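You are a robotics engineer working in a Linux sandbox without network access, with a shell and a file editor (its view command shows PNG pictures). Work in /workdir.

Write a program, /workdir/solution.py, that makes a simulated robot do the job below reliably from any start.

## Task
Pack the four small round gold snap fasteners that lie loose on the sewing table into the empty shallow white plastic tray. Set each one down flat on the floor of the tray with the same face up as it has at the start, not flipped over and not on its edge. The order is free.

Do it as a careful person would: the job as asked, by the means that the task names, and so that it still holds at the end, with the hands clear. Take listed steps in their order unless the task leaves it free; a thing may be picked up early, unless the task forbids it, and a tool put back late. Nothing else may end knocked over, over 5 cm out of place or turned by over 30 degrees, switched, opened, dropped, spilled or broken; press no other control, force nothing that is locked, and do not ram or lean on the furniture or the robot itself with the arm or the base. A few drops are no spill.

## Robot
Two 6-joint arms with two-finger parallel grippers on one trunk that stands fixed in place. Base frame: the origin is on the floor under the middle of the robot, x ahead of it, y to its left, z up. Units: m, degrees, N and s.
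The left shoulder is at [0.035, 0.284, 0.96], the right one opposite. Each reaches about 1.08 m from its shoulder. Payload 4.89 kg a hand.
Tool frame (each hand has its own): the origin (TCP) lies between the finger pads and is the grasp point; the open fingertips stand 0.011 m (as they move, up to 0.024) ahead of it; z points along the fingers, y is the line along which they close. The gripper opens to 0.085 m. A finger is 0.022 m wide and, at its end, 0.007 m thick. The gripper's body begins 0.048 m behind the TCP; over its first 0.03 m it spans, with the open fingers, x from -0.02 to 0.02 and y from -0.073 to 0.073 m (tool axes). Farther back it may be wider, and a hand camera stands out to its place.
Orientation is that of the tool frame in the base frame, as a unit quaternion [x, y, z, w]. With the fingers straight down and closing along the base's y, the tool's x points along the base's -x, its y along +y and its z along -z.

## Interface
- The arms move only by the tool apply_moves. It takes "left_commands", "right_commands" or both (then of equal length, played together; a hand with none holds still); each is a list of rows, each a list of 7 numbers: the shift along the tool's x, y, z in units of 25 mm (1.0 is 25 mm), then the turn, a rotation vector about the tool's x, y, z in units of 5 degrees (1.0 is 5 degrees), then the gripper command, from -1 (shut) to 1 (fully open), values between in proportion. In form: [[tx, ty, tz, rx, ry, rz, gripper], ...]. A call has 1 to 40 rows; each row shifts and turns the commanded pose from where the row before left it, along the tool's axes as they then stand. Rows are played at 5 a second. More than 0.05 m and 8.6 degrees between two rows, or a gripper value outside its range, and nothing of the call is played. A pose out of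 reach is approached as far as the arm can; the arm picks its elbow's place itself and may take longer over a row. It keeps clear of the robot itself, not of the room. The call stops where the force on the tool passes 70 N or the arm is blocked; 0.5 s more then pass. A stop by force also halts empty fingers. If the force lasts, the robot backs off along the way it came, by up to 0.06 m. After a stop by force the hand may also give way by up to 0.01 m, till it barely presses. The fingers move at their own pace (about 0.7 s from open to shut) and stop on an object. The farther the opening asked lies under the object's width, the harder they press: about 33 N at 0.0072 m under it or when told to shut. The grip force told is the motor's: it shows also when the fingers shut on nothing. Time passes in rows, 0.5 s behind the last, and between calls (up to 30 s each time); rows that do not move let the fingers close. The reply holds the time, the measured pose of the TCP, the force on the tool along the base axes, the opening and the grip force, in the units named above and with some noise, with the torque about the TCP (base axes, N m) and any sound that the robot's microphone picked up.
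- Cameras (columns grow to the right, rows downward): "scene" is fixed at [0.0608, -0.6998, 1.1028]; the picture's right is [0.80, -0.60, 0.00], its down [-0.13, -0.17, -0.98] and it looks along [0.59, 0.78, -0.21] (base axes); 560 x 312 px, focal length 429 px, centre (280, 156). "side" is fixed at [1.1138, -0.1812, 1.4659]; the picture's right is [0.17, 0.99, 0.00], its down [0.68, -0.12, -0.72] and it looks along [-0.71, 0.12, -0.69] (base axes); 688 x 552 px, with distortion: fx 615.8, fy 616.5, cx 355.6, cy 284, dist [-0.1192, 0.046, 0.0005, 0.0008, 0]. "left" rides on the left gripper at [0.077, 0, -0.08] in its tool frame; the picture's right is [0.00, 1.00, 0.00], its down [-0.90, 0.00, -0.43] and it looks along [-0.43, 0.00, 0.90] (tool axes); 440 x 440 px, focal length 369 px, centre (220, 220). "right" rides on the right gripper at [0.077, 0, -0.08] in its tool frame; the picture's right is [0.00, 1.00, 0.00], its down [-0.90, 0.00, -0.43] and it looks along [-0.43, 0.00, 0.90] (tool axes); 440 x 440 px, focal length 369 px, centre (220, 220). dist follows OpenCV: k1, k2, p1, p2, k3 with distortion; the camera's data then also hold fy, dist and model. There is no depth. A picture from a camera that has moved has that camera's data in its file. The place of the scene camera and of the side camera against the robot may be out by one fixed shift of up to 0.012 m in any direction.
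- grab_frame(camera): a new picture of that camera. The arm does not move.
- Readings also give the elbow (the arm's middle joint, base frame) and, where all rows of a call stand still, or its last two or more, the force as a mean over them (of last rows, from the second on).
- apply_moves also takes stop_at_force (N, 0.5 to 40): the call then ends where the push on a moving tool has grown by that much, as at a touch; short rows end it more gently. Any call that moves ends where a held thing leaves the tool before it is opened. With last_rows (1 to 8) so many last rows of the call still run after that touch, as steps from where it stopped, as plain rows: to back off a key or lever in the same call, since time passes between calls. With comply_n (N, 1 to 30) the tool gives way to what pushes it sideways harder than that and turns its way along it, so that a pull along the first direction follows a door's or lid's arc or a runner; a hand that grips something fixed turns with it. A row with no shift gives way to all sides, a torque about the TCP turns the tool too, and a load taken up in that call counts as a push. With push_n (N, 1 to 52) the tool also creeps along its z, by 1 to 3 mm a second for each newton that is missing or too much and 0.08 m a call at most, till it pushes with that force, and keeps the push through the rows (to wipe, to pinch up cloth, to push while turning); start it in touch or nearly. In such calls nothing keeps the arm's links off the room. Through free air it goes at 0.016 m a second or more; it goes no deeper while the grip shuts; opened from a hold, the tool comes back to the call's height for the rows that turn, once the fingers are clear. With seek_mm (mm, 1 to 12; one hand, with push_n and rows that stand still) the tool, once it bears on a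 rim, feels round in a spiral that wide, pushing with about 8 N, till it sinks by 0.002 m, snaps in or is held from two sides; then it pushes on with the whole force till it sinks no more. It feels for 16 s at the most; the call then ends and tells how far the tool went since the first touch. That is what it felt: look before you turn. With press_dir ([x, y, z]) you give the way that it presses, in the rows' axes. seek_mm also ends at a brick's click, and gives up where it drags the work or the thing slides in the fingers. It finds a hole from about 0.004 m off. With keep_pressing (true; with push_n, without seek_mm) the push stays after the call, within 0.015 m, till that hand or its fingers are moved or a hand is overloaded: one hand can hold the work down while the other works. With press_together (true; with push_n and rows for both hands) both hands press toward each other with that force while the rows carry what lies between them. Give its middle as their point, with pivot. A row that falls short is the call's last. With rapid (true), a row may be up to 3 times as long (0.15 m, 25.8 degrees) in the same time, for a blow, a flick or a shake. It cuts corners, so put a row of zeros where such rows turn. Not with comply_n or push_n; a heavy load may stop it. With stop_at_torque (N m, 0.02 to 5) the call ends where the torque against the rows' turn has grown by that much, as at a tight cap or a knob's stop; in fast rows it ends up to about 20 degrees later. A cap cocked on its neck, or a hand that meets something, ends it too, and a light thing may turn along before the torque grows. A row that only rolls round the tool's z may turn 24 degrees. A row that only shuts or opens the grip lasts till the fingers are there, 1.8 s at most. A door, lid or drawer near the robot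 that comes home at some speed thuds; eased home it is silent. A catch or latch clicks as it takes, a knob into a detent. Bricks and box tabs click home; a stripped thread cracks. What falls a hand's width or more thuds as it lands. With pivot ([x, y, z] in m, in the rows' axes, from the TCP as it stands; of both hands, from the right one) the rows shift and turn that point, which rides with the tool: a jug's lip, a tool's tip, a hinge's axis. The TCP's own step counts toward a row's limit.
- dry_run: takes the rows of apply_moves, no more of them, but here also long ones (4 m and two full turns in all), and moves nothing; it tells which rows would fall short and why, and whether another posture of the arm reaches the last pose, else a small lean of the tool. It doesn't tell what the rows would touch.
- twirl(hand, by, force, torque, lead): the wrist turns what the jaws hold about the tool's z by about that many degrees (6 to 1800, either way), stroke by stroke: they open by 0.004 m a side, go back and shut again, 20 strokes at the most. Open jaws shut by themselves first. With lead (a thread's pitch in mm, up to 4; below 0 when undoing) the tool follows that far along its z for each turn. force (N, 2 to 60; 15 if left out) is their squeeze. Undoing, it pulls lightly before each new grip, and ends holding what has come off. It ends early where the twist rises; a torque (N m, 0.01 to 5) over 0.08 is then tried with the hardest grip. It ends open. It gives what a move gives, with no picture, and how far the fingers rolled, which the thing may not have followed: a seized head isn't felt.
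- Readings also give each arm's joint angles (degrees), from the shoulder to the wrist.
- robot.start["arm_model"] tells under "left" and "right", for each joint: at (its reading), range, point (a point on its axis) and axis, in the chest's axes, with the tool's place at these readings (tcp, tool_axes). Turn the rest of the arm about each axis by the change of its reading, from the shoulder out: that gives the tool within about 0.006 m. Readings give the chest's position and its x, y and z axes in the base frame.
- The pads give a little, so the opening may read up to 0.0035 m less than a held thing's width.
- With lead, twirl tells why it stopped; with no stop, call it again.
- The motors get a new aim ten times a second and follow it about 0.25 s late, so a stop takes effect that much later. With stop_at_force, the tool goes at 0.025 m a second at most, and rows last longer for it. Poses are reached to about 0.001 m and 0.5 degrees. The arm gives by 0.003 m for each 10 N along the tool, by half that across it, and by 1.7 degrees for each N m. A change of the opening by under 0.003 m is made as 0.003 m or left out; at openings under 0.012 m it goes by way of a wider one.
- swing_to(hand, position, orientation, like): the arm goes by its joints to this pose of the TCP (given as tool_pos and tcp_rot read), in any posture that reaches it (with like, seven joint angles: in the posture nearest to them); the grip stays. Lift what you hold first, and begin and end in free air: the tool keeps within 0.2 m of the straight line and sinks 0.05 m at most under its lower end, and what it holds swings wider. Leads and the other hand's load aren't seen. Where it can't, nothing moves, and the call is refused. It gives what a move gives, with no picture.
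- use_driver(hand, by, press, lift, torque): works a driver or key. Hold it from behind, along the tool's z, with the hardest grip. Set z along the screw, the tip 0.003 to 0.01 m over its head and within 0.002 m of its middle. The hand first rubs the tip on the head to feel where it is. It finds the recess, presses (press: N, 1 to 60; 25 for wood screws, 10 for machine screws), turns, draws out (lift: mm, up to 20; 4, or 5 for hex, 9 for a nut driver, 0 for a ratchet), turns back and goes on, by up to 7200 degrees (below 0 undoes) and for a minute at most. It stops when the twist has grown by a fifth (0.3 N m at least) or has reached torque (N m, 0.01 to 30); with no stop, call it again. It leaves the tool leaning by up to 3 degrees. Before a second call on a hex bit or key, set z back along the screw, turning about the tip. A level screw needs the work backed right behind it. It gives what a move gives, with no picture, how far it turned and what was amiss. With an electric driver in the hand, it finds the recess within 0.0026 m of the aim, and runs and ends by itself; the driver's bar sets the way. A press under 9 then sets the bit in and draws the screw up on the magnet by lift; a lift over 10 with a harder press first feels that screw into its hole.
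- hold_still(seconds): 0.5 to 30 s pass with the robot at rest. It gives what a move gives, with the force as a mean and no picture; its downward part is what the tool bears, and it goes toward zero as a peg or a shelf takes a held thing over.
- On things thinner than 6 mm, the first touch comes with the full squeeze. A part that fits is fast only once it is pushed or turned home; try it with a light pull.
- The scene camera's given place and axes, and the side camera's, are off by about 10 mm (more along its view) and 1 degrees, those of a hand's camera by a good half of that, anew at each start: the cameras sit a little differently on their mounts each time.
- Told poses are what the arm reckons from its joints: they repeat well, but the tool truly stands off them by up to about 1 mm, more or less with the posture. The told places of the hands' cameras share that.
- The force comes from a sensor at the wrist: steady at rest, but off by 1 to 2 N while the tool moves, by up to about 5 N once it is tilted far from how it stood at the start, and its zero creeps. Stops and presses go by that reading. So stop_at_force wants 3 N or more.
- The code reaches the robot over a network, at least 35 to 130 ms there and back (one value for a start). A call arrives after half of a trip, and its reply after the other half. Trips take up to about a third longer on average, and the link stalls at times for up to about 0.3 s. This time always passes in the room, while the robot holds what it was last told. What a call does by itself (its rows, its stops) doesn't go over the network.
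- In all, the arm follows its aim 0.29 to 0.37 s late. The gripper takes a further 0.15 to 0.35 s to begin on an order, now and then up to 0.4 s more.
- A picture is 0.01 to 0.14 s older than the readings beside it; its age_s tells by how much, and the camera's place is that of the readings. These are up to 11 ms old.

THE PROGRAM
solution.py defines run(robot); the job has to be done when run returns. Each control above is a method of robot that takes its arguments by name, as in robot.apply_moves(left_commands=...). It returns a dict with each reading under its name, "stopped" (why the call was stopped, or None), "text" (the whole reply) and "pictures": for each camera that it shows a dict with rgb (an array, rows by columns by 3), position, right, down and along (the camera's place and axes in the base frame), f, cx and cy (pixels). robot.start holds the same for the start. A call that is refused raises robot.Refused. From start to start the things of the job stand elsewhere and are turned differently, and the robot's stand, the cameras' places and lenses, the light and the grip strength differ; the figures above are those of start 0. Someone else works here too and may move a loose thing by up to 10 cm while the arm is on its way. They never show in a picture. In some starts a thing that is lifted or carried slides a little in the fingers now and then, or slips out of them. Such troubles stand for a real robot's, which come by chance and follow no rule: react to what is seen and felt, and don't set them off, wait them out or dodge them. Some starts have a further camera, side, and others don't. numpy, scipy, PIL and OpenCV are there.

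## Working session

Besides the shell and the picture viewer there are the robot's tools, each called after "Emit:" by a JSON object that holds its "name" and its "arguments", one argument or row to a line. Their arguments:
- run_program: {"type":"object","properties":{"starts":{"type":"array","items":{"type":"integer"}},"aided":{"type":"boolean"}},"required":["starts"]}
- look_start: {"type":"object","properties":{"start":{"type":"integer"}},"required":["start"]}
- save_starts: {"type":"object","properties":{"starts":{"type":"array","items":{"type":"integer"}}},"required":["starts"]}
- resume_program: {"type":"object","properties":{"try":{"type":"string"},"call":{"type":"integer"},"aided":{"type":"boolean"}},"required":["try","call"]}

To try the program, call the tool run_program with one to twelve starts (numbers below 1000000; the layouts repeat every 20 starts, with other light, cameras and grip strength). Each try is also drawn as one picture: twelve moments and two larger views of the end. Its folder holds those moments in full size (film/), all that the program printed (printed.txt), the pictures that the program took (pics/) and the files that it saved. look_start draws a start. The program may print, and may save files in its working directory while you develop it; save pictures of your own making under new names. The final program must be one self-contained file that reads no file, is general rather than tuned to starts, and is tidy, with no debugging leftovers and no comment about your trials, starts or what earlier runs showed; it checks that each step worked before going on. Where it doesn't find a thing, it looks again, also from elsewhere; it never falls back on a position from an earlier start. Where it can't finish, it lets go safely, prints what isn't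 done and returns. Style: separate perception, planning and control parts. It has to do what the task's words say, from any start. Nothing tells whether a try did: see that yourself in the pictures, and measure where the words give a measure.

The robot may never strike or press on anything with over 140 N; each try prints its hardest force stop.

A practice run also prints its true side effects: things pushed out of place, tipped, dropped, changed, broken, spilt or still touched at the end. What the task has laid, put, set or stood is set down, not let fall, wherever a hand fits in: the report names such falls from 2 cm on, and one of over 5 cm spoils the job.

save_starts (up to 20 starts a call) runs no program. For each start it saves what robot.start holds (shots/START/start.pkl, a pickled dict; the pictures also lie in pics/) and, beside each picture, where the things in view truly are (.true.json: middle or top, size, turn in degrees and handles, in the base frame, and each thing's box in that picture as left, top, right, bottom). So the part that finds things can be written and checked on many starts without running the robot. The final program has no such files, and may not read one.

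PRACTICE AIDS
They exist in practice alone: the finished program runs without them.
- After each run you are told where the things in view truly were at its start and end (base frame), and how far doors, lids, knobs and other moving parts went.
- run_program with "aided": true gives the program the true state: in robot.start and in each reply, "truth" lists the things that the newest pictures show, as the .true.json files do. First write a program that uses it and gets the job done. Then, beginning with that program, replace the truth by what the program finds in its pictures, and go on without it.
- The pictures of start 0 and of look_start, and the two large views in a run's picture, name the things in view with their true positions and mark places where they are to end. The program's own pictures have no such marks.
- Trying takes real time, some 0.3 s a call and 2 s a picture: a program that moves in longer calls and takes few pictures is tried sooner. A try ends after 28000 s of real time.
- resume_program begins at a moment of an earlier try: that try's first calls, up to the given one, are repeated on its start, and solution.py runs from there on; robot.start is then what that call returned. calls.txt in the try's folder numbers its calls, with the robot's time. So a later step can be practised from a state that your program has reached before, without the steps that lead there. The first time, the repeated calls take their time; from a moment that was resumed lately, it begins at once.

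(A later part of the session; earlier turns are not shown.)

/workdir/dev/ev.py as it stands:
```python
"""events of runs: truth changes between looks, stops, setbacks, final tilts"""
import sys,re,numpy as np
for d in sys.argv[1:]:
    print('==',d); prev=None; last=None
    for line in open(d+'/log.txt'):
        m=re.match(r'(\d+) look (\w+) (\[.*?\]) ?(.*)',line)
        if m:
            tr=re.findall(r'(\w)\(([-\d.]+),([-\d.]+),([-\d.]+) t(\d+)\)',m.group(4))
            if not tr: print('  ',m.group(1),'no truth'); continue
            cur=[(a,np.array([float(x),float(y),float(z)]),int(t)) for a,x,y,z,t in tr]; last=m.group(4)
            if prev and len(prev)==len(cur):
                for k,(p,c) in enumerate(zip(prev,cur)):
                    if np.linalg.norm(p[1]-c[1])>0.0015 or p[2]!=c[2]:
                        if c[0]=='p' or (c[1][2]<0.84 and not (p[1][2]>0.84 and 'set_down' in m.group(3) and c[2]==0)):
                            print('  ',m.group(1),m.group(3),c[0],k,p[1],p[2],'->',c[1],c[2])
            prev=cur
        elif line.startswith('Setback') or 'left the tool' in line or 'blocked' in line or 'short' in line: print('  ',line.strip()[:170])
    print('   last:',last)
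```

Emit:
{"name": "run_program", "arguments": {
  "starts": [0,4,9,15],
  "aided": true
}}

```text
start 0: the program ran to its end; ended at 280 s after 143 calls; force stops 0; side effects: none; picture: runs/010_start0/film.png
truly, at the start (base frame, m): snap fastener middle [0.569, -0.06, 0.802], turned 83.0 degrees; pod tray top [0.649, -0.21, 0.804], turned 131.0 degrees; snap fastener middle [0.591, -0.343, 0.802], turned 0.0 degrees; snap fastener middle [0.683, 0.109, 0.802], turned 3.0 degrees; snap fastener middle [0.552, 0.161, 0.802], turned 24.0 degrees; pincushion middle [0.862, 0.156, 0.831], turned 88.0 degrees; pod tray middle [0.649, -0.21, 0.817], turned 131.0 degrees; sewing machine stitch length dial middle [0.988, 0.182, 1.015], turned to 60.0 degrees (shut 0.0, open 120.0); leather tab middle [0.869, 0.056, 0.801], turned 178.0 degrees; quilted coaster middle [0.882, 0.306, 0.802], turned 88.0 degrees; sewing machine power switch middle [0.956, 0.203, 0.838], slid to 0.0 (shut 0.0, open 0.018); snap press lever middle [0.927, -0.096, 1.08], turned to -0.0 degrees (shut 0.0, open 40.0); sewing machine hand wheel middle [1.051, 0.117, 1.015], turned to -0.0 degrees (shut 0.0, open 360.0); snap press ram middle [0.944, -0.097, 0.938], slid to -0.0 (shut 0.0, open 0.06); thread spool middle [1.056, 0.28, 1.096], turned 88.0 degrees; quilted coaster middle [0.886, 0.446, 0.802], turned 88.0 degrees
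truly, at the end (base frame, m): snap fastener middle [0.678, -0.268, 0.806], turned 53.0 degrees; pod tray top [0.649, -0.21, 0.804], turned 131.0 degrees; snap fastener middle [0.656, -0.285, 0.806], turned -21.0 degrees; snap fastener middle [0.644, -0.179, 0.806], turned 34.0 degrees; snap fastener middle [0.685, -0.218, 0.806], turned 53.0 degrees
truly, parts that move: sewing machine stitch length dial turns from 0 (shut) to 120 (open) degrees: 60 at the start, 60 to 60 on the way, 60 at the end; sewing machine power switch slides from 0 (shut) to 18 (open) mm: 0 at the start, 0 to 0 on the way, 0 at the end; snap press lever turns from 0 (shut) to 40 (open) degrees: -0 at the start, -0 to -0 on the way, -0 at the end; sewing machine hand wheel turns from 0 (shut) to 360 (open) degrees: -0 at the start, -0 to -0 on the way, -0 at the end; snap press ram slides from 0 (shut) to 60 (open) mm: -0 at the start, -0 to -0 on the way, -0 at the end; glue gun stand switch slides from 0 (shut) to 18 (open) mm: 0 at the start, 0 to 0 on the way, 0 at the end
EXP drop at local [ 0.0087 -0.0335] lean 0
Setback: a snap slipped out of the fingers
EXP drop at local [ 0.0369 -0.0393] lean 0
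Setback: a snap slipped out of the fingers
EXP drop at local [ 0.0747 -0.0115] lean 0
Setback: a snap slipped out of the fingers
All snaps lie in the tray.
EXP end [([0.062, -0.016], 0.806, 0), ([0.06, -0.044], 0.806, 0), ([-0.028, 0.016], 0.806, 0), ([0.028, 0.022], 0.806, 0)]

start 4: the program ran to its end; ended at 499 s after 254 calls; force stops 0; side effects: none; picture: runs/010_start4/film.png
truly, at the start (base frame, m): snap fastener middle [0.671, -0.202, 0.802], turned -92.0 degrees; pod tray top [0.594, 0.044, 0.804], turned -101.0 degrees; snap fastener middle [0.711, 0.0, 0.802], turned 45.0 degrees; snap fastener middle [0.639, 0.252, 0.802], turned 59.0 degrees; snap fastener middle [0.532, 0.396, 0.802], turned 68.0 degrees; pincushion middle [0.805, 0.286, 0.831], turned 93.0 degrees; sewing machine stitch length dial middle [0.928, 0.323, 1.015], turned to 60.0 degrees (shut 0.0, open 120.0); quilted coaster middle [0.811, 0.436, 0.802], turned 93.0 degrees; sewing machine run button middle [0.933, 0.323, 0.91], slid to -0.0 (shut 0.0, open 0.004); sewing machine power switch middle [0.894, 0.341, 0.838], slid to 0.0 (shut 0.0, open 0.018); pod tray middle [0.594, 0.044, 0.817], turned -101.0 degrees; leather tab middle [0.821, 0.186, 0.801], turned -177.0 degrees; thread spool middle [0.987, 0.427, 1.096], turned 93.0 degrees; quilted coaster middle [0.803, 0.576, 0.802], turned 93.0 degrees; sewing machine hand wheel middle [0.996, 0.264, 1.015], turned to -0.0 degrees (shut 0.0, open 360.0); little wreath middle [0.876, -0.251, 0.811], turned 93.0 degrees
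truly, at the end (base frame, m): snap fastener middle [0.616, 0.068, 0.806], turned -124.0 degrees; pod tray top [0.595, 0.045, 0.804], turned -101.0 degrees; snap fastener middle [0.568, 0.023, 0.806], turned 67.0 degrees; snap fastener middle [0.606, 0.117, 0.806], turned 93.0 degrees; snap fastener middle [0.604, 0.015, 0.806], turned 112.0 degrees; thimble middle [0.762, 0.674, 0.811], turned 93.0 degrees; quilted coaster middle [0.803, 0.576, 0.802], turned 93.0 degrees
truly, parts that move: sewing machine stitch length dial turns from 0 (shut) to 120 (open) degrees: 60 at the start, 60 to 60 on the way, 60 at the end; sewing machine run button slides from 0 (shut) to 4 (open) mm: -0 at the start, -0 to -0 on the way, -0 at the end; sewing machine power switch slides from 0 (shut) to 18 (open) mm: 0 at the start, 0 to 0 on the way, 0 at the end; sewing machine hand wheel turns from 0 (shut) to 360 (open) degrees: -0 at the start, -0 to -0 on the way, -0 at the end; snap press lever turns from 0 (shut) to 40 (open) degrees: -0 at the start, -0 to -0 on the way, -0 at the end; snap press ram slides from 0 (shut) to 60 (open) mm: -0 at the start, -0 to -0 on the way, -0 at the end; glue gun stand switch slides from 0 (shut) to 18 (open) mm: 0 at the start, 0 to 0 on the way, 0 at the end; glue gun trigger slides from 0 (shut) to 12 (open) mm: -0 at the start, -0 to -0 on the way, -0 at the end
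EXP drop at local [0.0355 0.023 ] lean 0
Setback: a snap slipped out of the fingers
EXP drop at local [ 0.0431 -0.0473] lean 0
Setback: a snap slipped out of the fingers
EXP drop at local [ 0.0536 -0.0534] lean 0
Setback: a snap slipped out of the fingers
EXP drop at local [ 0.0719 -0.0003] lean 0
Setback: a snap slipped out of the fingers
Setback: the fingers didn't come down beside the snap
Setback: the fingers didn't come down beside the snap
All snaps lie in the tray.
EXP end [([0.027, -0.018], 0.806, 0), ([-0.027, 0.021], 0.806, 0), ([0.073, 0.001], 0.806, 0), ([-0.028, -0.016], 0.806, 0)]

start 9: the program ran to its end; ended at 506 s after 270 calls; force stops 0; side effects: none; picture: runs/010_start9/film.png
truly, at the start (base frame, m): snap fastener middle [0.563, -0.113, 0.802], turned -107.0 degrees; pod tray top [0.67, 0.047, 0.804], turned 128.0 degrees; snap fastener middle [0.71, -0.221, 0.802], turned -44.0 degrees; snap fastener middle [0.488, 0.22, 0.802], turned -161.0 degrees; snap fastener middle [0.707, 0.328, 0.802], turned 119.0 degrees; sewing machine stitch length dial middle [0.914, 0.354, 1.015], turned to 60.0 degrees (shut 0.0, open 120.0); pincushion middle [0.792, 0.313, 0.831], turned 95.0 degrees; sewing machine run button middle [0.919, 0.354, 0.91], slid to -0.0 (shut 0.0, open 0.004); pod tray middle [0.67, 0.047, 0.817], turned 128.0 degrees; sewing machine power switch middle [0.879, 0.371, 0.838], slid to 0.0 (shut 0.0, open 0.018); quilted coaster middle [0.794, 0.464, 0.802], turned 95.0 degrees; sewing machine hand wheel middle [0.984, 0.297, 1.015], turned to -0.0 degrees (shut 0.0, open 360.0); leather tab middle [0.811, 0.214, 0.801], turned -175.0 degrees; snap press lever middle [0.887, 0.07, 1.08], turned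 to -0.0 degrees (shut 0.0, open 40.0); little wreath middle [0.88, -0.221, 0.811], turned 95.0 degrees; sewing machine middle [0.966, 0.499, 0.943], turned -85.0 degrees
truly, at the end (base frame, m): snap fastener middle [0.709, 0.015, 0.806], turned -118.0 degrees; pod tray top [0.67, 0.047, 0.804], turned 128.0 degrees; snap fastener middle [0.665, 0.088, 0.811], turned -50.0 degrees; snap fastener middle [0.659, 0.105, 0.806], turned 145.0 degrees; snap fastener middle [0.671, 0.014, 0.806], turned -171.0 degrees; quilted coaster middle [0.794, 0.464, 0.802], turned 95.0 degrees
truly, parts that move: sewing machine stitch length dial turns from 0 (shut) to 120 (open) degrees: 60 at the start, 60 to 60 on the way, 60 at the end; sewing machine run button slides from 0 (shut) to 4 (open) mm: -0 at the start, -0 to -0 on the way, -0 at the end; sewing machine power switch slides from 0 (shut) to 18 (open) mm: 0 at the start, 0 to 0 on the way, 0 at the end; sewing machine hand wheel turns from 0 (shut) to 360 (open) degrees: -0 at the start, -0 to -0 on the way, -0 at the end; snap press lever turns from 0 (shut) to 40 (open) degrees: -0 at the start, -0 to -0 on the way, -0 at the end; snap press ram slides from 0 (shut) to 60 (open) mm: -0 at the start, -0 to -0 on the way, -0 at the end; glue gun stand switch slides from 0 (shut) to 18 (open) mm: 0 at the start, 0 to 0 on the way, 0 at the end; glue gun trigger slides from 0 (shut) to 12 (open) mm: -0 at the start, -0 to -0 on the way, -0 at the end
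EXP drop at local [-0.0374  0.0214] lean -15
Setback: a snap slipped out of the fingers
EXP drop at local [0.0407 0.0168] lean 0
Setback: a snap slipped out of the fingers
EXP drop at local [-0.088   0.0313] lean -6
Setback: a snap slipped out of the fingers
EXP drop at local [-0.0316 -0.0203] lean 0
Setback: a snap slipped out of the fingers
Setback: the fingers didn't come down beside the snap
Setback: the fingers didn't come down beside the snap
Setback: the fingers didn't come down beside the snap
Setback: the fingers didn't come down beside the snap
Setback: the fingers didn't come down beside the snap
Setback: the fingers didn't come down beside the snap
Not done: 1 snaps aren't packed.
EXP end [([0.05, 0.011], 0.806, 0), ([-0.035, 0.021], 0.811, 90), ([-0.052, 0.027], 0.806, 0), ([0.027, -0.02], 0.806, 0)]

start 15: the program crashed; ended at 789 s after 464 calls; force stops 0; side effects: none; picture: runs/010_start15/film.png
truly, at the start (base frame, m): snap fastener middle [0.696, -0.234, 0.802], turned 113.0 degrees; pod tray top [0.607, 0.032, 0.804], turned -70.0 degrees; snap fastener middle [0.676, -0.171, 0.802], turned 105.0 degrees; snap fastener middle [0.665, 0.313, 0.802], turned -73.0 degrees; snap fastener middle [0.673, 0.169, 0.802], turned -3.0 degrees; little wreath middle [0.825, -0.281, 0.811], turned 92.0 degrees; snap press lever middle [0.847, 0.01, 1.08], turned to -0.0 degrees (shut 0.0, open 40.0); gift bow middle [0.79, -0.412, 0.811], turned 92.0 degrees; pod tray middle [0.607, 0.032, 0.817], turned -70.0 degrees; snap press ram middle [0.864, 0.011, 0.938], slid to -0.0 (shut 0.0, open 0.06); pincushion middle [0.765, 0.258, 0.831], turned 92.0 degrees; sewing machine stitch length dial middle [0.889, 0.292, 1.015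], turned to 60.0 degrees (shut 0.0, open 120.0); glue gun stand switch middle [0.982, -0.19, 0.833], slid to 0.0 (shut 0.0, open 0.018); quilted coaster middle [0.774, 0.408, 0.802], turned 92.0 degrees; leather tab middle [0.778, 0.158, 0.801], turned -178.0 degrees
truly, at the end (base frame, m): snap fastener middle [0.6, -0.003, 0.806], turned -9.0 degrees; pod tray top [0.607, 0.031, 0.804], turned -70.0 degrees; snap fastener middle [0.57, 0.107, 0.837], turned 172.0 degrees; snap fastener middle [0.561, 0.032, 0.806], turned -91.0 degrees; snap fastener middle [0.635, 0.008, 0.806], turned 4.0 degrees; pod tray middle [0.607, 0.031, 0.817], turned -70.0 degrees; snap press lever middle [0.847, 0.01, 1.08], turned to -0.0 degrees (shut 0.0, open 40.0); snap press ram middle [0.864, 0.011, 0.938], slid to -0.0 (shut 0.0, open 0.06); leather tab middle [0.778, 0.158, 0.801], turned -178.0 degrees; pincushion middle [0.765, 0.258, 0.831], turned 92.0 degrees; sewing machine stitch length dial middle [0.889, 0.292, 1.015], turned to 60.0 degrees (shut 0.0, open 120.0); sewing machine hand wheel middle [0.956, 0.232, 1.015], turned to -0.0 degrees (shut 0.0, open 360.0); sewing machine run button middle [0.894, 0.292, 0.91], slid to -0.0 (shut 0.0, open 0.004); gift bow middle [0.79, -0.412, 0.811], turned 92.0 degrees; sewing machine power switch middle [0.855, 0.311, 0.838], slid to 0.0 (shut 0.0, open 0.018)
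truly, parts that move: snap press lever turns from 0 (shut) to 40 (open) degrees: -0 at the start, -0 to -0 on the way, -0 at the end; snap press ram slides from 0 (shut) to 60 (open) mm: -0 at the start, -0 to -0 on the way, -0 at the end; sewing machine stitch length dial turns from 0 (shut) to 120 (open) degrees: 60 at the start, 60 to 60 on the way, 60 at the end; glue gun stand switch slides from 0 (shut) to 18 (open) mm: 0 at the start, 0 to 0 on the way, 0 at the end; sewing machine power switch slides from 0 (shut) to 18 (open) mm: 0 at the start, 0 to 0 on the way, 0 at the end; sewing machine run button slides from 0 (shut) to 4 (open) mm: -0 at the start, -0 to -0 on the way, -0 at the end; sewing machine hand wheel turns from 0 (shut) to 360 (open) degrees: -0 at the start, -0 to -0 on the way, -0 at the end
EXP drop at local [-0.038   0.0245] lean -8
Setback: a snap slipped out of the fingers
EXP drop at local [-0.0887 -0.0097] lean 0
Setback: a snap slipped out of the fingers
EXP drop at local [-0.0187  0.057 ] lean -14
Setback: a snap slipped out of the fingers
EXP drop at local [-0.0006 -0.0213] lean 0
Setback: a snap slipped out of the fingers
Setback: a snap isn't where it was
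Setback: a snap isn't where it was
Setback: a snap isn't where it was
Setback: a snap moved while it was looked at
Setback: the fingers didn't come down beside the snap
Setback: a snap isn't where it was
Setback: a snap isn't where it was
Setback: a snap isn't where it was
Setback: a snap isn't where it was
Setback: a snap isn't where it was
Setback: a snap isn't where it was
Setback: a snap isn't where it was
Setback: a snap isn't where it was
Setback: a snap isn't where it was
Setback: the fingers didn't come down beside the snap
Setback: a snap moved while it was looked at
Not done: 2 snaps aren't packed.
Traceback (most recent call last):
  File "solution.py", line 1196, in run
    try: (dev_main(job) if 'dev_main' in globals() else job.run())
          ~~~~~~~~^^^^^
  File "solution.py", line 1221, in dev_main
    job.look_at_tray()
    ~~~~~~~~~~~~~~~~^^
  File "solution.py", line 879, in look_at_tray
    raise Setback("the tray isn't where it was")
<run_path>.Setback: the tray isn't where it was
```

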